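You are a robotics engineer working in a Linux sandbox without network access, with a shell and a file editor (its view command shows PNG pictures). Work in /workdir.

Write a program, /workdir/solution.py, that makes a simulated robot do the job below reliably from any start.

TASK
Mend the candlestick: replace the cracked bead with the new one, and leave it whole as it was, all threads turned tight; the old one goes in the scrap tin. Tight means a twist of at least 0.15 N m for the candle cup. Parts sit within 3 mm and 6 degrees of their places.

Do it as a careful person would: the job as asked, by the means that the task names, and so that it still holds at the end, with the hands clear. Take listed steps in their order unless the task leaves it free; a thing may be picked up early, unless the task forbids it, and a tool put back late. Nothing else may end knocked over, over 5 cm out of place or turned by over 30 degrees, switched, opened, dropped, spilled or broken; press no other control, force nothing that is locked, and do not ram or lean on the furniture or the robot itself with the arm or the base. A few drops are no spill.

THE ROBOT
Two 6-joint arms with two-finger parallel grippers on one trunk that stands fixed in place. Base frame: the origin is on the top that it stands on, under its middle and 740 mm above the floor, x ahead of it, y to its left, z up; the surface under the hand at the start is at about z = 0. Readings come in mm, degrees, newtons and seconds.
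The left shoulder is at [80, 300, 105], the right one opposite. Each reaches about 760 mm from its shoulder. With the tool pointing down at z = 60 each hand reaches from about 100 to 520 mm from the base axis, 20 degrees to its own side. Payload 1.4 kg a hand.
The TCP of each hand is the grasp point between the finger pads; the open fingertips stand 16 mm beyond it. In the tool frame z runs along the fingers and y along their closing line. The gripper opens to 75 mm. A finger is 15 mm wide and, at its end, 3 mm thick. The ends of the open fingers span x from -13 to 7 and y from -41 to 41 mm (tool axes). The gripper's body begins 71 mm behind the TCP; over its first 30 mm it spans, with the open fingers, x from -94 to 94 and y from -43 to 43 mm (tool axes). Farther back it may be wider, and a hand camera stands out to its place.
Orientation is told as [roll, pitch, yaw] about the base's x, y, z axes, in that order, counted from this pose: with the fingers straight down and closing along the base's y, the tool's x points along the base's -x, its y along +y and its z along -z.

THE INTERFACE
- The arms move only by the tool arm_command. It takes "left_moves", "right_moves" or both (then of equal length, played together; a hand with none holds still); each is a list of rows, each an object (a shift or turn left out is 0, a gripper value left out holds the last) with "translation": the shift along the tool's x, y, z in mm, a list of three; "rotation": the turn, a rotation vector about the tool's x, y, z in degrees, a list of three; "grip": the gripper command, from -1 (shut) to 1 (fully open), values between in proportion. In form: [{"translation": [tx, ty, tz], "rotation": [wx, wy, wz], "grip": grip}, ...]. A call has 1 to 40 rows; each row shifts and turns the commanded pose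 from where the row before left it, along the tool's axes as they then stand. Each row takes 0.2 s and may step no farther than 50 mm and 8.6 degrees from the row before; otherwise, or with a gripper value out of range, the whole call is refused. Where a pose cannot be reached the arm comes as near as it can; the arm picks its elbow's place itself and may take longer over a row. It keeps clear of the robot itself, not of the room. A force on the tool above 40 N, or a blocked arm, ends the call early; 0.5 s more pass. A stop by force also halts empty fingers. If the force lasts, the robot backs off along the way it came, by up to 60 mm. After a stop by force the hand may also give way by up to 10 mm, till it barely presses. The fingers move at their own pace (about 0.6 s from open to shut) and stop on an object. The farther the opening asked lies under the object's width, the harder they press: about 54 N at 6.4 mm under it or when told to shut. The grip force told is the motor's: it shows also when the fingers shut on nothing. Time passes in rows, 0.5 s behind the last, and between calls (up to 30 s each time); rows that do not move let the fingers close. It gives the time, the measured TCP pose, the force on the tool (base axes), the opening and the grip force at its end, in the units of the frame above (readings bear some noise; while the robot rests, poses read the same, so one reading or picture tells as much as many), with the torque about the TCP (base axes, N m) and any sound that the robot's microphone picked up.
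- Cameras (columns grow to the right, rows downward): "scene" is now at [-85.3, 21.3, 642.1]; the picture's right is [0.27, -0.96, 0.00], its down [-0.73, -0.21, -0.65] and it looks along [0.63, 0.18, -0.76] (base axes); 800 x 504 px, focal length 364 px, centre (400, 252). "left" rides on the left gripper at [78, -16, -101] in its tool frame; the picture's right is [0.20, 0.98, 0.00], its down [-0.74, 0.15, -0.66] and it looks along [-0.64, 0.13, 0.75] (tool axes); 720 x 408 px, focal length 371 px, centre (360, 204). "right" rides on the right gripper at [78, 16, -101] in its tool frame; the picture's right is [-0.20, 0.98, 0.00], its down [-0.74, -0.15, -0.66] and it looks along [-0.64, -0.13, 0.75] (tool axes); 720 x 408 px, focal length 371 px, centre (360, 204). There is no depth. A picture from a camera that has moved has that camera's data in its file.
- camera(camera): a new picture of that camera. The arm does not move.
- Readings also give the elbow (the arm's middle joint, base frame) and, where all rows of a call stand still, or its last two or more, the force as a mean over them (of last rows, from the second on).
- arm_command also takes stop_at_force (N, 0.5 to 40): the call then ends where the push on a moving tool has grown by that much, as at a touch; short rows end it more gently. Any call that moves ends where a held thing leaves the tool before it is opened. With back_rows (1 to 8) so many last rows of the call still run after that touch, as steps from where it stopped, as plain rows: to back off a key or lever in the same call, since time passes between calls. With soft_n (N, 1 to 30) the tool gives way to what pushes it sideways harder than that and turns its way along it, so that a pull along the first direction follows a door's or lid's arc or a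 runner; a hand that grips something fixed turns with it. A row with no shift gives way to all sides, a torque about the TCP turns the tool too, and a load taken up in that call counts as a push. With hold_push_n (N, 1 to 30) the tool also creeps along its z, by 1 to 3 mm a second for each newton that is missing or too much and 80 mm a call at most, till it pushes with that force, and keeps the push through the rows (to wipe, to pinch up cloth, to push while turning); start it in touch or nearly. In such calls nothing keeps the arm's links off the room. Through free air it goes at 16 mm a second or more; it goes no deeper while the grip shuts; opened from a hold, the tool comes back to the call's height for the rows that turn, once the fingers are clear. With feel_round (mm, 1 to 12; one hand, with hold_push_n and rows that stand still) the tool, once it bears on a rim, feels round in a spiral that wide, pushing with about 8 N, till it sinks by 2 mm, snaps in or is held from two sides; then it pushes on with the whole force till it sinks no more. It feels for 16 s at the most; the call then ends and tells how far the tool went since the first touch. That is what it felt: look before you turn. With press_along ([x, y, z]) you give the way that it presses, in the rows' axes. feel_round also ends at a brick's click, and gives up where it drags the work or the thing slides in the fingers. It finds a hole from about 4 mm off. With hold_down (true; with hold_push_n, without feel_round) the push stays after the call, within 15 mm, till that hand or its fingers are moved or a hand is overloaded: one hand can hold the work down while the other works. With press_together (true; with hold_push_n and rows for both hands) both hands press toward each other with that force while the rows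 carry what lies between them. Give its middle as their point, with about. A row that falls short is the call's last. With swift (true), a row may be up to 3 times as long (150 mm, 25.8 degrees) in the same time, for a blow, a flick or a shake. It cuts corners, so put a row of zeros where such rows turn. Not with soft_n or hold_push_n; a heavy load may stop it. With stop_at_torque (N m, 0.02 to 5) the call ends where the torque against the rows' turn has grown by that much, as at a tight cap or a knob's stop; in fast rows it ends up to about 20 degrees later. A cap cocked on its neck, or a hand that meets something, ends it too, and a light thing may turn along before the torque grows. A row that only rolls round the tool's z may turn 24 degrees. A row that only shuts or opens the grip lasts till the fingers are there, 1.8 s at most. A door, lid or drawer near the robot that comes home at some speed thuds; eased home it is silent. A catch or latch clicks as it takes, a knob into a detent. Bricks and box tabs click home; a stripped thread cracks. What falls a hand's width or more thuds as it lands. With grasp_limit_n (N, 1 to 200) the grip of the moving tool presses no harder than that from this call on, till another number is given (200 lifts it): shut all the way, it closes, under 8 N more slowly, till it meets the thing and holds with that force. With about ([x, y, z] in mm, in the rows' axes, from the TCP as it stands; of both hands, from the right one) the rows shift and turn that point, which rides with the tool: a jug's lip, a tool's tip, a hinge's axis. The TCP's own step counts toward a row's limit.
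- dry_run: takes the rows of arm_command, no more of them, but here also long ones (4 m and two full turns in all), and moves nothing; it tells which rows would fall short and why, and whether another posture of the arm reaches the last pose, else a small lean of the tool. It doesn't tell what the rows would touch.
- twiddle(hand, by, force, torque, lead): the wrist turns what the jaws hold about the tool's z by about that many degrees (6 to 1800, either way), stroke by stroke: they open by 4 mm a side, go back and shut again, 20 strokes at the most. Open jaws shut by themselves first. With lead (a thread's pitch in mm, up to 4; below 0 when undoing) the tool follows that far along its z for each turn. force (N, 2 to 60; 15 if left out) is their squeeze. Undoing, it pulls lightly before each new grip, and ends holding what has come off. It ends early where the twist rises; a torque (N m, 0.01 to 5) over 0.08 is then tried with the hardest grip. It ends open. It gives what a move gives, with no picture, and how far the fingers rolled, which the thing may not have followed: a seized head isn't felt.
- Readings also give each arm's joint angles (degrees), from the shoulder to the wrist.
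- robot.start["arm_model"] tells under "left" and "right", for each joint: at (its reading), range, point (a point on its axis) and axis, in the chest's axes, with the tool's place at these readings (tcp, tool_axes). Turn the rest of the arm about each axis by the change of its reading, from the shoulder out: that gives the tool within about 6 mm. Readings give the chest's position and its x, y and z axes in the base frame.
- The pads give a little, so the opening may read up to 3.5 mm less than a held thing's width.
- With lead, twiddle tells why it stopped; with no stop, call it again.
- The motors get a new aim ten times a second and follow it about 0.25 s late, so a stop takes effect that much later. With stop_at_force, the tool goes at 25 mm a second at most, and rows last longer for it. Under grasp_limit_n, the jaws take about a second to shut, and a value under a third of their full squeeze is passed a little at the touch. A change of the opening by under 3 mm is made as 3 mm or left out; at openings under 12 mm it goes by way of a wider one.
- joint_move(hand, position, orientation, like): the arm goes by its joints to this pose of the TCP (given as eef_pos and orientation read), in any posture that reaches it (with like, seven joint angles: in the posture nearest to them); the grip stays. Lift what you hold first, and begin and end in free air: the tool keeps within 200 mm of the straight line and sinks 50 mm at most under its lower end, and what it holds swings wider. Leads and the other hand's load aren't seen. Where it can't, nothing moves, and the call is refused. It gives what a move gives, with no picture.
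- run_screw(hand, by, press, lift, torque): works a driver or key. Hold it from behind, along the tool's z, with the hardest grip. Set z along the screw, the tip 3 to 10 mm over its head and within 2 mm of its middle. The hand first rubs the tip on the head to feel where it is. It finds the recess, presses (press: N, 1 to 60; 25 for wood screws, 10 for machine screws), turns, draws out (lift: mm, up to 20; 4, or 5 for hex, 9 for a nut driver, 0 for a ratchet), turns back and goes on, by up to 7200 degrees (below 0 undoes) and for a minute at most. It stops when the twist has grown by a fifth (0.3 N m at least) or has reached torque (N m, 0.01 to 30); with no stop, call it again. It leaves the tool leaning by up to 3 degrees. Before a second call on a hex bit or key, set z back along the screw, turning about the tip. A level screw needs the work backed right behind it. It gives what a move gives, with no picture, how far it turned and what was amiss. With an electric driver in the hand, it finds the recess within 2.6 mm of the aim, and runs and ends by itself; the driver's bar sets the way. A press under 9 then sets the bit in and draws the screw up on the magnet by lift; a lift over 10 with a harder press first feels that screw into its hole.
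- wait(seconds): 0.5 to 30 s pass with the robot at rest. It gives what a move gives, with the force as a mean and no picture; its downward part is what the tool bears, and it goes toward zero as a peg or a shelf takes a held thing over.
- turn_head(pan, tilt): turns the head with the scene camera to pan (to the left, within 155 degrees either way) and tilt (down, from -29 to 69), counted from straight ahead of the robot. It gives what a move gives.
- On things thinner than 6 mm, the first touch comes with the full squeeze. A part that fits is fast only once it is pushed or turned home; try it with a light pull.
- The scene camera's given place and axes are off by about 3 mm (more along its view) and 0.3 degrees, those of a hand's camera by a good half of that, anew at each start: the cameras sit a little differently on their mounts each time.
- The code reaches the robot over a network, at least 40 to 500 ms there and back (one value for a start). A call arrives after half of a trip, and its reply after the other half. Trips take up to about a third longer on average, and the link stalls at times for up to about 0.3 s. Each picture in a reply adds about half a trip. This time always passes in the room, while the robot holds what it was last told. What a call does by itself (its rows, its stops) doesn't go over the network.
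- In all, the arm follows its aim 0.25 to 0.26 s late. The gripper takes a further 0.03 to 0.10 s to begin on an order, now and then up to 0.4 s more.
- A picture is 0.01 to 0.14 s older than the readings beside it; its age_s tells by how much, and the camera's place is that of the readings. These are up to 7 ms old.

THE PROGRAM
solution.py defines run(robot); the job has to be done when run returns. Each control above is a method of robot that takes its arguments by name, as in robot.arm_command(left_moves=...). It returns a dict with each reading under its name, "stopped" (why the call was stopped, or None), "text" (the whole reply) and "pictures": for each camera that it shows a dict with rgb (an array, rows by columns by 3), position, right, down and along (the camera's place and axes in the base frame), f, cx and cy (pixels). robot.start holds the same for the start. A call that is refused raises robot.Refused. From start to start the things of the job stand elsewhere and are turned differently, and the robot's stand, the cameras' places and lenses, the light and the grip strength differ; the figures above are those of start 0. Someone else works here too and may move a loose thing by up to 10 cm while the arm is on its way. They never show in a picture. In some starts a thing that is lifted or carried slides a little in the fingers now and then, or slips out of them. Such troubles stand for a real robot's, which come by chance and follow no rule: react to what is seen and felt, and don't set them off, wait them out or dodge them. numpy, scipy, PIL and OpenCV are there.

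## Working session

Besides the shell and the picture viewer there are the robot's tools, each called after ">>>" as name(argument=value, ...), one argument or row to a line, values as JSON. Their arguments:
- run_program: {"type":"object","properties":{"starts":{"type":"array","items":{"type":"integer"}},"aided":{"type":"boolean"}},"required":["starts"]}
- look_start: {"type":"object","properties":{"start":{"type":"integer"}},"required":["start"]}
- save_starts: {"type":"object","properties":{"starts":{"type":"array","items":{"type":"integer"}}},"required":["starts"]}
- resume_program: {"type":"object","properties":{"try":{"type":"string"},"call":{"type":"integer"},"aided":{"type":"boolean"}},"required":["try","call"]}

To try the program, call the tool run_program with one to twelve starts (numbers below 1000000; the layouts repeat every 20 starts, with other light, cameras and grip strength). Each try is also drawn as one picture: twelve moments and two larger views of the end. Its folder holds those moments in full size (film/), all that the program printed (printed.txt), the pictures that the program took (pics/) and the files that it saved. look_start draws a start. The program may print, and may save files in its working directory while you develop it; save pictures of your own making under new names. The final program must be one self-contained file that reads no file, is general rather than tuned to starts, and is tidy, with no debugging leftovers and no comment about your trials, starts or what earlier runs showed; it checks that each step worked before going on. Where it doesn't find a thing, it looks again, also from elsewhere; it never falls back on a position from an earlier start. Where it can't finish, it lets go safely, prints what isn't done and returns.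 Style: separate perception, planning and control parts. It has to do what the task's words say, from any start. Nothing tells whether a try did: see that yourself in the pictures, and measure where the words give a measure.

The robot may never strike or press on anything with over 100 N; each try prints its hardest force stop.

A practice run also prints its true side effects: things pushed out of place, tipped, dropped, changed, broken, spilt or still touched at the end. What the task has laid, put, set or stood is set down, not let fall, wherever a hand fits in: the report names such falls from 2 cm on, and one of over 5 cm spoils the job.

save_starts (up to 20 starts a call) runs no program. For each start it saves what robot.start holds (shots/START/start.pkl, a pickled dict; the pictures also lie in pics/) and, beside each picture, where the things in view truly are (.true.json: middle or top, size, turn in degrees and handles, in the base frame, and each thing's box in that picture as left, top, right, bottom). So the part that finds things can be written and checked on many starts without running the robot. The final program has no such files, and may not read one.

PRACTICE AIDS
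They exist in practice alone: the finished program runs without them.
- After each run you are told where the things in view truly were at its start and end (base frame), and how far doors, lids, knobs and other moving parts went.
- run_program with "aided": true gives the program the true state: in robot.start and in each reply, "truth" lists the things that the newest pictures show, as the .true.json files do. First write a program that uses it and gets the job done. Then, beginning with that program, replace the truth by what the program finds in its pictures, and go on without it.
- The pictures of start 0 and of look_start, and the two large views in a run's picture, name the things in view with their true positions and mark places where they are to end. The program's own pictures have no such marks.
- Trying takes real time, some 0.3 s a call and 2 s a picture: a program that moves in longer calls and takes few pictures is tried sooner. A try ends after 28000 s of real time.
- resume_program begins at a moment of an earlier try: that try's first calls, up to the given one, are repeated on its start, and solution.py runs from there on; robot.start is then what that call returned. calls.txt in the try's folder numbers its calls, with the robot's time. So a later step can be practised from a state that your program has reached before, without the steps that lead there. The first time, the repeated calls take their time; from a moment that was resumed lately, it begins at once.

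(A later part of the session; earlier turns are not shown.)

```bash
cd /workdir; cat dev/src/80_job.py
```

```text
# ======================================================================================
# Control, part 3: the job.
# ======================================================================================


class Mender:
    """Takes the candlestick down to its cracked bead and builds it up again with the new one."""

    SQUEEZE = 30.0                                # N
    CLEAR_OF_ROD = ROD_TOP + 22
    SNUG, TIGHT = 0.12, 0.3                       # N m; the latter with the joints' friction, of about 0.07
    MOST_STEPS, MOST_TROUBLES = 120, 16

    def __init__(self, robot):
        self.robot, self.scout = robot, Scout(robot)
        self.left, self.right = self.arms = self.scout.arms
        self.layout, self.plan, self.go = self.scout.layout, self.scout.plan, self.scout.go
        self.calibrated = self.surveyed = self.scrapped = self.tight = self.done = False
        self.grip_spoilt = False                  # the held part may have been twisted in the jaws

    def mend(self):
        troubles, troubled = 0, False
        for _ in range(self.MOST_STEPS):
            try:
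                if troubled:
                    self.recover()
                self.next_step()
                troubled = False
            except (Trouble, self.robot.Refused) as trouble:
                print(f"Trouble: {trouble}.")
                troubles, troubled = troubles + 1, True
            if self.done or troubles == self.MOST_TROUBLES:
                break
        if self.done:
            print("The candlestick is mended, and the cracked bead is in the scrap tin.")
        else:
            self.give_up()

    def next_step(self):
        threaded, loose = self.layout.threaded, self.layout.loose
        wanted = None if OLD_BEAD in threaded or CUP in threaded else MENDED[len(threaded)]
        holder = next((arm for arm in self.arms if arm.held), None)
        missing = [part for part in [*MENDED, *[OLD_BEAD] * (not self.scrapped)] if part not in [*threaded, *loose]]
        if not self.calibrated:
            self.scout.calibrate()
            self.calibrated = True
        elif not self.surveyed:
            self.scout.survey()
            self.surveyed = True
        elif holder and holder.held is OLD_BEAD:
            self.put_in_tin(holder)
        elif holder and holder.held is wanted and self._held_fit_for_rod(holder):
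            self.thread_on(holder)
        elif holder:
            self.park(holder)
        elif missing:
            self.find(missing[0])
        elif threaded == AS_FOUND:
            self.unscrew_cup()
        elif OLD_BEAD in threaded:
            self.take_from_rod()
        elif not self.scrapped:
            self.take_from_table(OLD_BEAD)
        elif wanted:
            self.take_from_table(wanted)
        elif not self.tight:
            self.tighten_cup()
        else:
            self.inspect()

    def recover(self):
        """Brings both hands out into the open, and looks again at the candlestick."""
        for arm in sorted(self.arms, key=lambda arm: arm.way_out is not None):
            self._withdraw(arm)
        if self.surveyed:
            self.scout.check_stack()

    def find(self, part):
        if part is OLD_BEAD and self.scout.finds_in_tin():
            self.scrapped = True
        elif self.scout.finds_on_rod(part):
            self.layout.threaded.append(part)
        else:
            self.scout.find_on_table(part)
            self._pick_up(part)

    def inspect(self):
        self.scout.check_stack()
        for arm in self.arms:
            self.scout.rest(arm)
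        self.scrapped = self.scout.finds_in_tin()
        for arm in self.arms:
            self.scout.rest(arm)
        self.tight = self.layout.threaded == MENDED
        self.done = self.tight and self.scrapped
        if not self.done:
            raise Trouble("the last look shows that the job is not complete")

    def give_up(self):
        """Sets down what is held, takes the hands away and tells what is left to do."""
        for arm, step in itertools.product(self.arms, (self._withdraw, self.park, self._withdraw)):
            with contextlib.suppress(Trouble, self.robot.Refused):
                if arm.held or step == self._withdraw:
                    step(arm)
        undone = [f"the {part.name} is not on the rod" for part in MENDED if part not in self.layout.threaded]
        undone += ["the cracked bead is not in the scrap tin"] * (not self.scrapped)
        undone += ["the candle cup has not been turned tight"] * (not self.tight)
        print("Not done:", "; ".join(undone or ["the last look at the work"]) + ".")

    def _withdraw(self, arm):
        way_out, arm.way_out = arm.way_out, None
        if arm.held and not arm.still_holds():
            arm.held = None
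        if way_out is not None:
            if not arm.held and arm.opening > 10:
                arm.set_jaws(arm.opening + 25)
            arm.push(way_out, 8)
        self.scout.rest(arm)

    # ---- taking and letting go

    def take_from_rod(self):
        layout = self.layout
        part, count = layout.threaded[-1], len(layout.threaded) - 1
        for less, arm in itertools.product((0, 3, 6), self._arms_for(part)):
            self.scout.rest(arm.other)
            hold = planned_hold(part, part.lean - less)
            heading = self._heading_at_rod(arm, part, hold, layout.seat(count))
            if heading is not None:
                break
        else:
            raise Trouble(f"the hands have no room at the {part.name}")
        if arm is self.right:
            self.scout.locate_stick(arm)
            self.scout.rest(self.left)
        self.go(arm, off_rod(carrying(hold, layout.seat(count), heading)), jaw_opening(part, hold))
        self.scout.confirm_top(arm)
        self._grasp(arm, part, make_pose(layout.seat(count), rot(2, heading)), hold)
        self._lift_off_rod(arm, heading, 4)

    def take_from_table(self, part):
        self.scout.locate_part(part)
        self._pick_up(part)

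    def _pick_up(self, part):
        loose, grips = self.layout.loose, {}
        if part is OLD_BEAD:
            loose[part] = part.posed(part.middle(loose[part]))
        for arm in self._arms_for(part):
            self.scout.rest(arm.other)
            grips[arm] = self.plan[arm].table_grip(part)
            if grips[arm][0] > -40:
                break
        arm = max(grips, key=lambda arm: grips[arm][0])
        _, heading, hold = grips[arm]
        if hold is None:
            raise Trouble(f"the hands have no room at the {part.name}")
        tilt, turn = as_gripped(part, loose[part], heading)

        def taken():
            return part.posed(part.middle(loose[part]), tilt, heading + turn)

        self.scout.rest(arm.other)
        self.go(arm, off_table(taken() @ inverse(hold)), jaw_opening(part, hold))
        self.scout.confirm_part(arm, part)
        self._grasp(arm, part, taken(), hold)
        self.grip_spoilt = tilt_of(loose.pop(part)) > 15
        arm.way_out = shifted(arm.goal_pose, 45 * UP)
        self._leave(arm, 6)
        self._check_grip(arm)

    def park(self, arm):
        part = arm.held
        pose = self.plan[arm].parking_pose(part, arm.hold)
        if pose is None:
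            raise Trouble(f"there is no place to put the {part.name}")
        tool = pose @ inverse(arm.hold)
        self.go(arm, shifted(tool, 45 * UP))
        self._set_down(arm, tool, jaw_opening(part, arm.hold))
        upright = tilt_of(pose) < 15
        self.layout.loose[part] = make_pose(at_height(pose[:3, 3], 0)) if upright else pose
        self._leave(arm)
        if upright:
            self.scout.confirm_part(arm, part)

    def put_in_tin(self, arm):
        tin, hold = self.layout.tin, planned_hold(arm.held, 25)
        place = tin.place + (tin.floor + 1) * UP

        def poses_for(heading):
            return way_between(carrying(hold, place, heading), backed_off(carrying(hold, place, heading), 40, 55))

        heading = self.plan[arm].best_heading(place, poses_for, jaw_opening(arm.held, hold), ["table", tin])
        if heading is None:
            self.park(arm)
            return
        self.go(arm, poses_for(heading)[-1])
        if not shows_tin(self.scout.edges(arm.look()), place):
            self.scout.locate_tin()
            raise Trouble("the scrap tin is not where it was")
        self._set_down(arm, carrying(hold, place, heading), arm.opening + 12)
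        self._leave(arm)
        self.scout.rest(arm)
        self.scrapped = self.scout.finds_in_tin()

    def thread_on(self, arm):
        part, layout, watcher = arm.held, self.layout, arm.other
        lowest = stack_height(layout.threaded) + part.slide
        heading = self._heading_at_rod(arm, part, arm.hold, layout.stick + lowest * UP, watched=True)
        if heading is None:
            raise Trouble("the hands have no room at the candlestick")

        def over_foot(height):
            return carrying(arm.hold, layout.stick + height * UP, heading)

        self.go(arm, over_foot(self.CLEAR_OF_ROD))
        watch = self.plan[watcher].watch_pose(over_foot(ROD_TOP - 12))
        if watch is None:
            raise Trouble(f"the {watcher.side} hand has no room to watch the rod")
        self.go(watcher, watch, watcher.FULL_OPENING)
        self._check_grip(arm)
        arm.way_out = arm.goal_pose
        for _ in range(4):
            arm.line(over_foot(ROD_TOP + 10), 4)
            layout.stick, pose = self.scout.locate_at_tip(arm)
            arm.hold = inverse(arm.pose) @ pose
            if apart(pose[:3, 3], layout.stick) < 4.5:
                break
        arm.line(over_foot(ROD_TOP + 3), 2)
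        arm.settle(0.8)
        self.grip_spoilt = True
        self._feel_for_hole(arm, over_foot(ROD_TOP))
        arm.push(over_foot(max(ROD_TOP - 12, lowest - 2)), 2)
        stick, pose = self.scout.locate_at_tip(arm)
        if apart(pose[:3, 3], stick) > 6 or pose[2, 3] - stick[2] > ROD_TOP - 2:
            raise Trouble(f"the {part.name} did not find the rod")
        self.scout.rest(watcher)
        arm.push(over_foot(lowest - 2), 4)
        self._check_grip(arm)
        if arm.pose[2, 3] > over_foot(stack_height(layout.threaded) + 16)[2, 3]:
            raise Trouble(f"the {part.name} did not go down the rod")
        layout.threaded.append(part)
        layout.cup_turns = THREAD_TURNS
        self._let_go(arm, off_rod, jaw_opening(part, arm.hold))
        self._leave(arm)
        self.scout.confirm_top(arm)

    def _feel_for_hole(self, arm, on_tip):
        """Rubs the held part lightly to and fro over the rod's tip until it sinks on to the rod."""
        arm.follow([shifted(on_tip, -z * UP) for z in (-1, 0, 1, 1, 1, 1)], press=[0, 0, 0, 1, 2.5, 4])
        angle, lag = heading_of(arm.pose[:3, 3] - on_tip[:3, 3]), 1.0
        sunk, sinking = (-2.5, 2.8) if arm.held is CUP else (-7, 4.5)
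        for count, turn in enumerate([180, 160, 140, 170, 120] * 3):
            height = arm.pose[2, 3] - on_tip[2, 3]
            if apart(arm.pose[:3, 3], on_tip[:3, 3]) > 9:
                break
            if height < sunk:
                return
            sunk = max(sunk, height - sinking)
            angle, radius = angle + turn, 2.8 + count / 10
            arm.push(shifted(on_tip, (radius + lag) * ahead(angle) + min(height, 0) * UP), 2.5, press=4)
            lag = np.clip(lag + 0.6 * (radius - (arm.pose - on_tip)[:3, 3] @ ahead(angle)), 0, 4.5)
        raise Trouble(f"the {arm.held.name} did not find the rod")

    def _held_fit_for_rod(self, arm):
        """Whether the fingers lean from the part's axis about as they must at the rod."""
        return abs(upright_lean(arm.hold) - arm.held.lean) < 8 and not self.grip_spoilt

    def _arms_for(self, part):
        """The hands in the order in which they are tried; the right one is at the tin's side."""
        return self.arms[::-1] if part is OLD_BEAD else self.arms

    def _heading_at_rod(self, arm, part, hold, seat, watched=False):
        def poses_for(heading):
            seated = carrying(hold, seat, heading)
            return [*way_between(seated, off_rod(seated)), carrying(hold, at_height(seat, self.CLEAR_OF_ROD), heading)]

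        def blindness(heading):
            watch = self.plan[arm.other].watch_pose(carrying(hold, at_height(seat, ROD_TOP - 12), heading))
            return 50 if watch is None else 80 * max(-ahead(heading_of(watch[:3, 2])) @ ahead(heading) - 0.6, 0)

        return self.plan[arm].best_heading(seat, poses_for, jaw_opening(part, hold), ["stack"],
                                           drawback=blindness if watched else None)

    def _grasp(self, arm, part, part_pose, hold):
        pose, arm.way_out = part_pose @ inverse(hold), arm.goal_pose
        away = arm.goal_pose[:3, 3] - pose[:3, 3]
        away -= pose[:3, 1] * (away @ pose[:3, 1])
        arm.line(shifted(pose, 0.6 * away))
        arm.line(shifted(pose, 0.2 * away))
        arm.line(pose, 3)
        arm.settle(1.2)
        self._close_on(arm, part, part_pose)

    def _close_on(self, arm, part, part_pose):
        hold = inverse(arm.pose) @ part_pose
        self._squeeze(arm, part, jaw_span(part, hold), self.SQUEEZE)
        hold[1, 3] -= part.middle(hold)[1]
        arm.held, arm.hold, self.grip_spoilt = part, hold, False

    def _squeeze(self, arm, part, span, force):
        """The jaws are not told to shut all the way, lest they seize the rod if the part slips out."""
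        arm.set_jaws(span - 11, force)
        if not arm.grips(span):
            raise Trouble(f"the jaws missed the {part.name}")

    def _check_grip(self, arm):
        if not arm.still_holds():
            raise Trouble(f"the {arm.held.name} slipped out of the jaws")

    def _lift_off_rod(self, arm, heading, step):
        self.layout.threaded.pop()
        arm.way_out = carrying(arm.hold, self.layout.stick + self.CLEAR_OF_ROD * UP, heading)
        self._leave(arm, step)
        self._check_grip(arm)

    def _set_down(self, arm, pose, opening):
        arm.way_out = arm.goal_pose
        arm.line(shifted(pose, 10 * UP), 7)
        self._check_grip(arm)
        arm.push(shifted(pose, -5 * UP), 1.5)
        self._let_go(arm, off_table, opening)

    def _let_go(self, arm, stand_off, opening):
        arm.set_jaws(opening)
        arm.held, arm.way_out = None, stand_off(arm.goal_pose)

    def _leave(self, arm, step=8):
        arm.push(arm.way_out, step)
        arm.way_out = None

    # ---- the cup's thread

    def unscrew_cup(self):
        arm, layout = self.left, self.layout
        self._hold_foot(14)
        first, last = self._reach_for_cup()
        for _ in range(round(3 * THREAD_TURNS * 360 / (last - first))):
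            self._regrip_cup(first, self.SQUEEZE)
            layout.cup_turns += (last - first) / 360
            arm.follow(blend(arm.goal_pose, layout.cup_grip(last), 10, 7))
            if layout.cup_turns > THREAD_TURNS + 0.16 and self._cup_comes_off(last):
                self._lift_off_rod(arm, last, 2)
                self._release_foot()
                return
        raise Trouble("the candle cup does not come off")

    def _cup_comes_off(self, heading):
        """Tries the cup with a light pull, and is left holding it if it follows."""
        arm, pose = self.left, self.left.goal_pose
        self._close_on(arm, CUP, make_pose(self.layout.seat(len(MENDED) - 1), rot(2, heading)))
        arm.held = None
        arm.push(shifted(pose, 12 * UP), 2)
        if arm.pose[2, 3] > pose[2, 3] + 6:
            arm.held = CUP
        else:
            arm.push(pose, 3)
        return arm.held is CUP

    def tighten_cup(self):
        arm, layout = self.left, self.layout
        self.scout.rest(self.right)
        self.scout.locate_stick(arm)
        self._hold_foot(20)
        first, last = self._reach_for_cup()
        for _ in range(round(1.5 * THREAD_TURNS * 360 / (last - first))):
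            self._regrip_cup(last, 200)
            stopped = arm.turn_against(blend(arm.goal_pose, layout.cup_grip(first), 10, 6), 4, self.SNUG)
            layout.cup_turns -= (last - heading_of(arm.pose[:3, 2])) / 360
            if stopped:
                self.right.bear_down(20)
            if (stopped or arm.twist > self.TIGHT - 0.05) and self._turn_home(first, last):
                self.tight = True
                self._release_cup()
                self._release_foot()
                return
        raise Trouble("the candle cup does not get tight")

    def _turn_home(self, first, last, step=4):
        """Turns the cup on in small steps until the mean twist of the last ones tells that it is tight."""
        self._regrip_cup(last, 200)
        twists = []
        for turned in np.arange(step, last - first, step):
            self.left.follow([self.layout.cup_grip(last - turned)], press=4)
            self.layout.cup_turns -= step / 360
            twists.append(self.left.twist)
            if turned >= 20 and np.mean(twists[-4:]) > self.TIGHT - 0.0015 * max(turned - 40, 0):
                return True
        return False

    def _reach_for_cup(self):
        """Brings the open jaws round the cup, and gives the first and last heading of a stroke."""
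        arm, stroke = self.left, self.plan[self.left].stroke()
        if stroke is None:
            raise Trouble("the hand has no room to turn the candle cup")
        middle = np.mean(stroke)
        self.go(arm, off_rod(self.layout.cup_grip(middle)), 55)
        self.scout.confirm_top(arm)
        arm.way_out = arm.goal_pose
        arm.line(self.layout.cup_grip(middle), 6)
        return stroke

    def _regrip_cup(self, heading, force):
        self.left.set_jaws(50)
        self.left.move(blend(self.left.goal_pose, self.layout.cup_grip(heading), 10, 7.5))
        self._squeeze(self.left, CUP, 2 * CUP.radius, force)

    def _release_cup(self):
        arm = self.left
        arm.set_jaws(50)
        arm.move(blend(arm.goal_pose, self.layout.cup_grip(heading_of(arm.way_out[:3, 2])), 10, 7.5))
        self._leave(arm)

    def _hold_foot(self, force):
        arm = self.right
        self.scout.rest(self.left)
        stick = self.layout.stick
        heading = self.plan[arm].best_heading(
            stick, lambda h: [foot_press(stick, h, 24, 40), foot_press(stick, h, 75, 80)], 0, ["stack"],
            offsets=range(-20, 61, 10), usual=30)
        if heading is None:
            raise Trouble("the right hand has no room at the foot")
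        self.go(arm, foot_press(stick, heading, 75, 80), 0)
        stick, _ = self.scout.confirm_stick(arm, depth=12)
        arm.way_out = arm.goal_pose
        arm.line(foot_press(stick, heading, 32, 42))
        arm.line(foot_press(stick, heading, 24, 28), 4)
        arm.settle(1.2)
        arm.push(foot_press(stick, heading), 3)
        arm.bear_down(force)

    def _release_foot(self):
        arm = self.right
        arm.follow([arm.goal_pose] * 4, press=[10, 6, 3, 0])
        arm.push(backed_off(arm.goal_pose, 5, 15), 5)
        self._leave(arm)
        self.scout.rest(arm)


def run(robot):
    Mender(robot).mend()
```

```bash
cd /workdir; cat dev/src/70_scout.py dev/src/60_arm.py
```

```text
# ======================================================================================
# Control, part 2: moving the cameras about, to keep the layout up to date.
# ======================================================================================


class Scout:
    """Calibrates the arms, takes them from place to place and looks for things."""

    SURE_FIT, GOOD_FIT, FAIR_FIT, FAINT_FIT = 0.29, 0.23, 0.18, 0.15
    TABLE_DIPS = (32, 44, 22, 56, 70)             # of the line of sight to a loose part, the best first

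    def __init__(self, robot):
        self.robot = robot
        self.left, self.right = self.arms = [Arm(robot, side) for side in ("left", "right")]
        self.left.other, self.right.other = self.right, self.left
        self.calibration, self.first_views = None, []
        self.layout = Layout(LEAFLET_ABOUT, Tabletop(), list(AS_FOUND), {})
        self.plan = {arm: Planner(arm, self.layout) for arm in self.arms}

    def calibrate(self):
        """Both hands photograph the leaflet from many poses, high above everything on the table."""
        for arm in self.arms:
            arm.line(make_pose(arm.pose[:3, 3] + (-50, 25 * arm.model.sign, 60), leaning(0, 22)), 25)
            arm.move(self.plan[arm].swing(arm.goal_pose, self.plan[arm].high_pose(35)), arm.FULL_OPENING)
        self.robot.turn_head(pan=5, tilt=50)
        for attempt in range(3):
            self.calibration = Calibration({arm.side: arm.model for arm in self.arms}, self._scene_picture())
            for arm in self.arms:
                planner = self.plan[arm]
                for pose in planner.calibration_poses(np.random.default_rng(attempt)):
                    arm.move(planner.swing(arm.goal_pose, pose))
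                    self.calibration.add(arm.side, *arm.snapshot())
                arm.move(planner.swing(arm.goal_pose, planner.high_pose(35)))
            self.calibration.locate_cameras()
            if self.calibration.locate_leaflet():
                self.calibration.refine()
                if min(self.calibration.refine().values()) >= 6:
                    self.layout.leaflet = self.calibration.leaflet
                    return
        raise Trouble("the arms could not be calibrated on the leaflet")

    def survey(self):
        """Finds the candlestick, the tin and the new bead, and takes the table's height from the foot."""
        self._search_stick()
        self.locate_tin()
        self._search_new_bead()
        self.locate_stick(depth=16)
        self.calibration.lower_world(self.layout.stick[2])
        self.layout.stick[2] = 0
        self.first_views = list(self._scene_views())
        self.rest(self.right)
        self.locate_tin()

    def go(self, arm, pose, opening=None):
        legs = self.plan[arm].route(pose, max(arm.opening, opening or 0))
        if legs is None:
            raise Trouble(f"the {arm.side} hand has no clear way")
        for leg in legs:
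            arm.move(leg, opening)

    def rest(self, arm):
        pose = self.plan[arm].high_pose(35)
        if np.abs(pose - arm.goal_pose).max() > 2:
            self.go(arm, pose)

    def edges(self, view, target=None):
        """The edges in a view, but for those that the arms cover: all of them, or those before a target."""
        spheres = np.vstack([piece for arm in self.arms for piece in arm_spheres(arm, arm.pose, arm.opening)])
        if target is not None:
            spheres = spheres[(spheres[:, :2] - target[:2]) @ unit(target[:2] - view.origin[:2]) < 10]
        return Edges(view, covered_by(view, spheres))

    def locate_stick(self, arm=None, depth=5):
        """Measures where the candlestick stands, if possible by this hand; gives the views."""
        profile = self.layout.profile
        for _ in range(3):
            edges = self._look_at(at_height(self.layout.stick, 85), 290, (20, 10, 32, 0), ["stack"], arm)
            pose, score = fit_outline(profile, make_pose(at_height(self.layout.stick, 0)), edges, (15, 15, depth))
            if score > self.GOOD_FIT:
                self.layout.stick = pose[:3, 3]
                return edges
            self._search_stick()
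        raise Trouble("the candlestick was not found")

    def confirm_stick(self, arm, depth=0):
        """The candlestick's place by one look from where the hand is, and the edges in that view."""
        layout, edges = self.layout, self.edges(arm.look(), self.layout.stick)
        pose, score = sight(layout.profile, make_pose(layout.stick), edges, (12, depth, 6))
        if score < self.GOOD_FIT:
            raise Trouble("the candlestick is not where it was")
        return pose[:3, 3], edges

    def confirm_top(self, arm):
        """Corrects the candlestick's place, and makes sure that its topmost part is on it."""
        layout = self.layout
        layout.stick, edges = self.confirm_stick(arm)
        if not sits_on_rod(layout.threaded[-1], layout.seat(len(layout.threaded) - 1), [edges]):
            raise Trouble(f"the {layout.threaded[-1].name} is not on the rod")

    def locate_part(self, part):
        """Measures how a loose part lies."""
        layout = self.layout
        middle = part.middle(layout.loose[part])
        edges = self._look_at(middle, 260, self.TABLE_DIPS, [part])
        layout.loose[part], score = find_lying(part, middle, edges, layout.floor_at(middle))
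        if score < self.SURE_FIT:
            del layout.loose[part]
            raise Trouble(f"the {part.name} is not where it was")

    def confirm_part(self, arm, part):
        """Corrects a loose part's place, across the line of sight, by a look from where the hand is."""
        pose, view = self.layout.loose.pop(part), arm.look()
        steep = view.origin[2] - pose[2, 3] > apart(view.origin, pose[:3, 3])
        pose, score = sight(part.profile, pose, self.edges(view, pose[:3, 3]), (10, 9, 0) if steep else (10, 0, 9))
        if score < self.GOOD_FIT:
            raise Trouble(f"the {part.name} is not where it was")
        self.layout.loose[part] = pose

    def locate_at_tip(self, arm):
        """The candlestick's place and the held part's pose, by both hands' cameras, level with the rod's tip."""
        layout, views = self.layout, [arm.look(), arm.other.look()]
        stick, score = find_rod(layout.profile, layout.stick, [self.edges(view, layout.stick) for view in views])
        if score < self.FAIR_FIT:
            raise Trouble("the candlestick is not where it was")
        pose, score = find_in_jaws(arm.held, arm.pose @ arm.hold, *views)
        if score < self.FAINT_FIT:
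            raise Trouble(f"the {arm.held.name} is not seen in the jaws")
        return at_height(stick, layout.stick[2]), shifted(pose, (layout.stick - stick)[2] * UP)

    def check_stack(self):
        """Looks again at the candlestick, and at whether the part taken to be topmost is there."""
        layout, edges = self.layout, self.locate_stick()
        if layout.threaded and not sits_on_rod(layout.threaded[-1], layout.seat(len(layout.threaded) - 1), edges):
            layout.threaded.pop()

    def finds_on_rod(self, part):
        """Whether a part that has gone astray has slid on to the rod, as the next one there."""
        layout, count = self.layout, len(self.layout.threaded)
        if part not in AS_FOUND[count:count + 1] + MENDED[count:count + 1]:
            return False
        if part is CUP:
            layout.cup_turns = THREAD_TURNS
        edges = self.locate_stick()
        return sits_on_rod(part, layout.seat(count), edges)

    def finds_in_tin(self):
        """Whether there is a green bead in the tin."""
        self.locate_tin()
        views = itertools.islice(self._overviews(self.right), 3)
        return any(self.layout.tin.outside(place) < -5 for view in views
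                   for place in find_green_beads(view, self.layout.leaflet))

    def find_on_table(self, part):
        """Looks closely at whatever has come to lie on the table; at last also round the things that are known."""
        layout, tried, crowded = self.layout, [], []
        for view, places in self._candidates(part):
            known = [(other.middle(pose), other.radius + 10) for other, pose in layout.loose.items()]
            known += [(layout.stick + 12 * UP, 45), (layout.pad.place + 22 * UP, 15), (layout.tin.place + 18 * UP, 15)]
            known = [(view.on_level(view.project(point), 12), radius) for point, radius in known]
            apart_from_all = [all(apart(place, at) > radius for at, radius in known) for place in places]
            crowded += [place for place, alone in zip(places, apart_from_all) if not alone]
            if self._finds_among(part, list(itertools.compress(places, apart_from_all))[:2], tried):
                return
        if not self._finds_among(part, crowded, tried):
            raise Trouble(f"the {part.name} was not found")

    def _finds_among(self, part, places, tried):
        for place in places:
            if all(apart(place, other) > 25 for other in tried):
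                tried.append(at_height(place, 12))
                with contextlib.suppress(Trouble):
                    if self._finds_near(part, tried[-1]):
                        return True
        return False

    def _finds_near(self, part, place):
        """Whether a close look shows a lost part about this place, and not another one that has been moved."""
        layout, loose = self.layout, self.layout.loose
        edges = self._look_at(place, 260, self.TABLE_DIPS[1:], list(loose))
        rest = [Edges(one.view, one.hidden, silhouettes(one.view, loose)) for one in edges]
        centres = [place] + [place + 30 * ahead(angle) for angle in range(0, 360, 60)]
        pose, score = max((find_lying(part, centre, rest, layout.floor_at(centre)) for centre in centres),
                          key=lambda fit: fit[1])
        if score < self.SURE_FIT:
            return False
        middle = part.middle(pose)
        fits = {other: find_lying(other, middle, edges, layout.floor_at(middle)) for other in [part, *loose]
                if other is part or (other.colour == part.colour and other.flank is not part.flank)}
        winner = max(fits, key=lambda other: fits[other][1] * (1.15 if other is part else 1))
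        loose[winner] = pose if winner is part else fits[winner][0]
        return winner is part

    def _candidates(self, part):
        """Views, each with the places in it where a lost part may lie."""
        for before, view in zip(self.first_views, self._scene_views()):
            yield view, changed_places(before, self.edges(view), self.layout.boxes)
        if part.colour != "silver":
            for view in self._overviews(self.left):
                yield view, [place for place, area in coloured_blobs(view, part.colour, 12, self.layout.leaflet)
                             if area < 4000]

    def locate_tin(self):
        for view in self._overviews(self.right):
            tin = find_tin(self.edges(view), self.layout.leaflet)
            if tin:
                self.layout.tin = tin
                return
        raise Trouble("the scrap tin was not found")

    def _search_stick(self):
        for view in self._overviews(self.left):
            pose, score = search_outline(self.layout.profile, [self.edges(view)], WORK_AREA, 45)
            if score > self.GOOD_FIT:
                self.layout.stick = pose[:3, 3]
                return
        raise Trouble("the candlestick was not found")

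    def _search_new_bead(self):
        layout = self.layout
        for view in self._overviews(self.left):
            old = view.on_level(view.project(layout.stick + 50 * UP), 20)
            for place in find_green_beads(view, layout.leaflet, 850):
                if apart(place, old) > 30 and layout.tin.outside(place) > 5:
                    layout.loose[NEW_BEAD] = make_pose(at_height(place, PAD.floor))
                    layout.pad = fit_box(PAD, place, self.edges(view))
                    return
        raise Trouble("the new bead was not found")

    def _look_at(self, target, distance, dips, without, preferred=None):
        """Views of the target from two sides, by whichever free hand has room for them; else the head's view."""
        options = {arm: self.plan[arm].look_poses(target, distance, dips, without)
                   for arm in self.arms if not arm.held}
        arm = max(options, key=lambda option: (len(options[option]), option is preferred))
        edges = []
        for pose in options[arm]:
            self.go(arm, pose, arm.FULL_OPENING)
            edges.append(self.edges(arm.look(), target))
        return edges or [self.edges(self._scene_view())]

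    def _overviews(self, arm):
        """Wide views of the table: from the head, and from the hands for as long as more are wanted."""
        yield self._scene_view()
        for arm in (arm, arm.other):
            for idle in (arm.other, arm):
                self.rest(idle)
            yield self._scene_view()
            for pose in self.plan[arm].overview_poses():
                self.go(arm, pose)
                yield arm.look()
                yield self._scene_view()

    def _scene_views(self):
        """The head's views with both arms aside, and with each in turn over the middle, baring its own side."""
        for inward in (None, *self.arms):
            for arm in self.arms:
                if arm is not inward:
                    self.rest(arm)
            if inward:
                self.go(inward, self.plan[inward].high_pose(-35))
            yield self._scene_view()

    def _scene_picture(self):
        return self.robot.camera(camera="scene")["pictures"]["scene"]

    def _scene_view(self):
        view = self.calibration.scene_view(self._scene_picture())
        self.layout.tabletop.add(view)
        self.layout.wall = max(self.layout.wall, self.layout.tabletop.left_edge())
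        return view
# ======================================================================================
# Control, part 1: one arm, moved along true poses in spite of its friction and softness.
# ======================================================================================


class Trouble(Exception):
    """A step did not go as planned."""


class Arm:
    """Turns true tool poses into rows, and keeps what the robot last reported of this arm."""

    FRICTION = np.array([0.22, 0.33, 0.45, 0.42, 0.3, 0.3])    # degrees that a moving motor trails
    BACKLASH = np.array([0.12, 0, 0, 0, 0, 0])                 # degrees that a link trails its motor
    SOFTNESS = 1 / np.radians([80, 80, 80, 10, 10, 10])        # degrees for each N m
    FULL_OPENING = 75.0

    def __init__(self, robot, side):
        self.robot, self.side, self.model = robot, side, Kinematics(side, robot.start)
        self.other, self.reply = None, robot.start
        self.friction = self.FRICTION + self.BACKLASH
        self.held, self.hold = None, None         # the part in the jaws, and its pose in the tool's frame
        self.way_out = None                       # while the hand is among things: a pose straight out of them
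        self.failures = []                        # the motors' angles of goals that the arm did not get to
        self._start_afresh()

    @property
    def motors(self):
        return self.model.solve(read_tool_pose(self.reply, self.side)) - self._backlash()

    @property
    def pose(self):
        return self.model.true_pose(self.motors)

    @property
    def goal_pose(self):
        return self.model.true_pose(self.goal)

    @property
    def opening(self):
        return self.reply[self.side + "_grip_width"]

    @property
    def twist(self):
        return self.reply[self.side + "_wrist_torque"][2]

    def snapshot(self):
        """The motors' angles and a picture taken at them."""
        picture = self.robot.camera(camera=self.side)["pictures"][self.side]
        return self.model.motors_at(picture) - self._backlash(), picture

    def look(self):
        motors, picture = self.snapshot()
        return View(picture, self.model.true_pose(motors) @ self.model.mount)

    def follow(self, poses, press=0.0, opening=None, **options):
        """One row for each pose; press (N, one value or one a pose) bears down on what is touched."""
        if min(self.model.slack(pose) for pose in poses) < 0:
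            raise Trouble(f"a place is out of the {self.side} arm's reach")
        commands = []
        for pose, force in zip(poses, np.broadcast_to(press, len(poses))):
            motors = self.model.motors_for(pose)
            self.lead = np.clip(self.lead + 3 * (motors - self.goal), -self.friction, self.friction)
            self.goal = motors
            commands.append(motors + self.lead + force * self._give(motors))
        self._send(commands, opening, **options)

    def move(self, poses, opening=None):
        """A move through free air, whose miss teaches friction and the drift of the aim."""
        self.follow(poses, opening=opening)
        trail = np.clip(self.goal - self.motors, -0.3, 0.3) * np.trunc(self.lead / self.friction)
        self.friction = np.clip(self.friction + 0.05 * trail, 0.6 * self.FRICTION, 2.5 * self.FRICTION)
        wanted, reached = self.model.chain(self.goal)[0], self.model.chain(self.motors)[0]
        turn = from_rotvec(0.3 * to_rotvec(reached[:3, :3] @ wanted[:3, :3].T))
        self.aim = make_pose(self.aim[:3, 3] + 0.3 * (reached - wanted)[:3, 3], turn @ self.aim[:3, :3])

    def line(self, pose, step=10.0):
        self.move(blend(self.goal_pose, pose, step, 4.0))

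    def push(self, pose, step, press=0.0):
        """A straight move in touch with something."""
        self.follow(blend(self.goal_pose, pose, step, 4.0), press)

    def turn_against(self, poses, press, torque):
        """Follows the poses until the twist against the turn has grown by this much; tells if it has."""
        try:
            self.follow(poses, press, stop_at_torque=torque)
        except Trouble as trouble:
            if "torque" not in str(trouble):
                raise
            return True
        return False

    def settle(self, tolerance, tries=4):
        """Creeps on to the goal, each joint led by as much as it was just seen to trail."""
        for _ in range(tries):
            if np.linalg.norm((self.pose - self.goal_pose)[:3, 3]) < tolerance:
                return
            miss, trail = self.goal - self.motors, self.model.solve(self.aim) - self.motors
            onward = np.sign(miss) * np.maximum(trail * np.sign(miss), 0.7 * self.friction)
            lead = np.where(np.abs(miss) < 0.08, trail, onward)
            self.lead = np.clip(lead, -self.friction, self.friction)
            self._send([self.goal + lead])

    def bear_down(self, force):
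        """Presses down where the hand is, but is not aimed so far past that it would count as blocked."""
        step = inverse(self.model.chain(self.goal)[0]) @ self.model.chain(self.goal + self._give(self.goal))[0]
        force = min(force, 125 / np.linalg.norm(step[:3, 3]), 23.5 / np.linalg.norm(to_rotvec(step[:3, :3])))
        self.follow([self.goal_pose] * 6, press=np.linspace(0, force, 6))

    def set_jaws(self, opening, squeeze=None):
        limit = {} if squeeze is None else {"grasp_limit_n": squeeze}
        self._call([{"grip": self._grip_value(opening)}], **limit)

    def grips(self, span):
        """Whether the closed jaws stand as wide as a thing of this span."""
        return -8.5 < self.opening - span < 3

    def still_holds(self):
        return self.grips(jaw_span(self.held, self.hold))

    def has_failed_at(self, pose):
        return any(np.abs(self.model.motors_for(pose) - goal).max() < 10 for goal in self.failures)

    def _start_afresh(self):
        self.lead = np.zeros(6)
        self.aim, self.goal = read_tool_pose(self.reply, self.side), self.motors

    def _backlash(self):
        return self.BACKLASH * self.lead / self.friction

    def _grip_value(self, opening):
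        return float(np.clip(2 * opening / self.FULL_OPENING - 1, -1, 1))

    def _give(self, motors):
        """By how much the joints must be aimed past a pose to press down with 1 N there."""
        pose, axes, points = self.model.chain(motors)
        return -np.cross(axes, pose[:3, 3] - points)[:, 2] / 1000 * (self.SOFTNESS + self.model.SAG)

    def _send(self, commands, opening=None, **options):
        """Rows are rounded as the robot rounds them, so that the aim kept here stays true."""
        rows = []
        for command in commands:
            for pose in blend(self.aim, self.model.chain(command)[0], 45.0, 8.0):
                step = inverse(self.aim) @ pose
                shift, turn = step[:3, 3].round(1), to_rotvec(step[:3, :3]).round(2)
                self.aim = self.aim @ make_pose(shift, from_rotvec(turn))
                rows.append({"translation": shift.tolist(), "rotation": turn.tolist()})
        if opening is not None:
            rows[0]["grip"] = self._grip_value(opening)
        for first in range(0, len(rows), 40):
            self._call(rows[first:first + 40], **options)

    def _call(self, rows, **options):
        self.reply = self.robot.arm_command(**{self.side + "_moves": rows}, **options)
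        stop = self.reply["stopped"]
        miss = min(np.linalg.norm(self.reply[self.side + "_eef_pos"] - pose[:3, 3])
                   for pose in (self.aim, self.model.chain(self.goal)[0]))
        fell_short = "out of reach" in self.reply["text"] and miss > 12
        if "left the tool" in (stop or ""):
            self.held = None
        if stop:                                  # a stop makes both arms aim at where they are
            self.other.reply = self.reply
            self.other._start_afresh()
        if fell_short or "blocked" in (stop or ""):
            self.failures.append(self.goal)
        if stop or fell_short:
            self._start_afresh()
            raise Trouble(stop or f"the {self.side} arm fell short")
```

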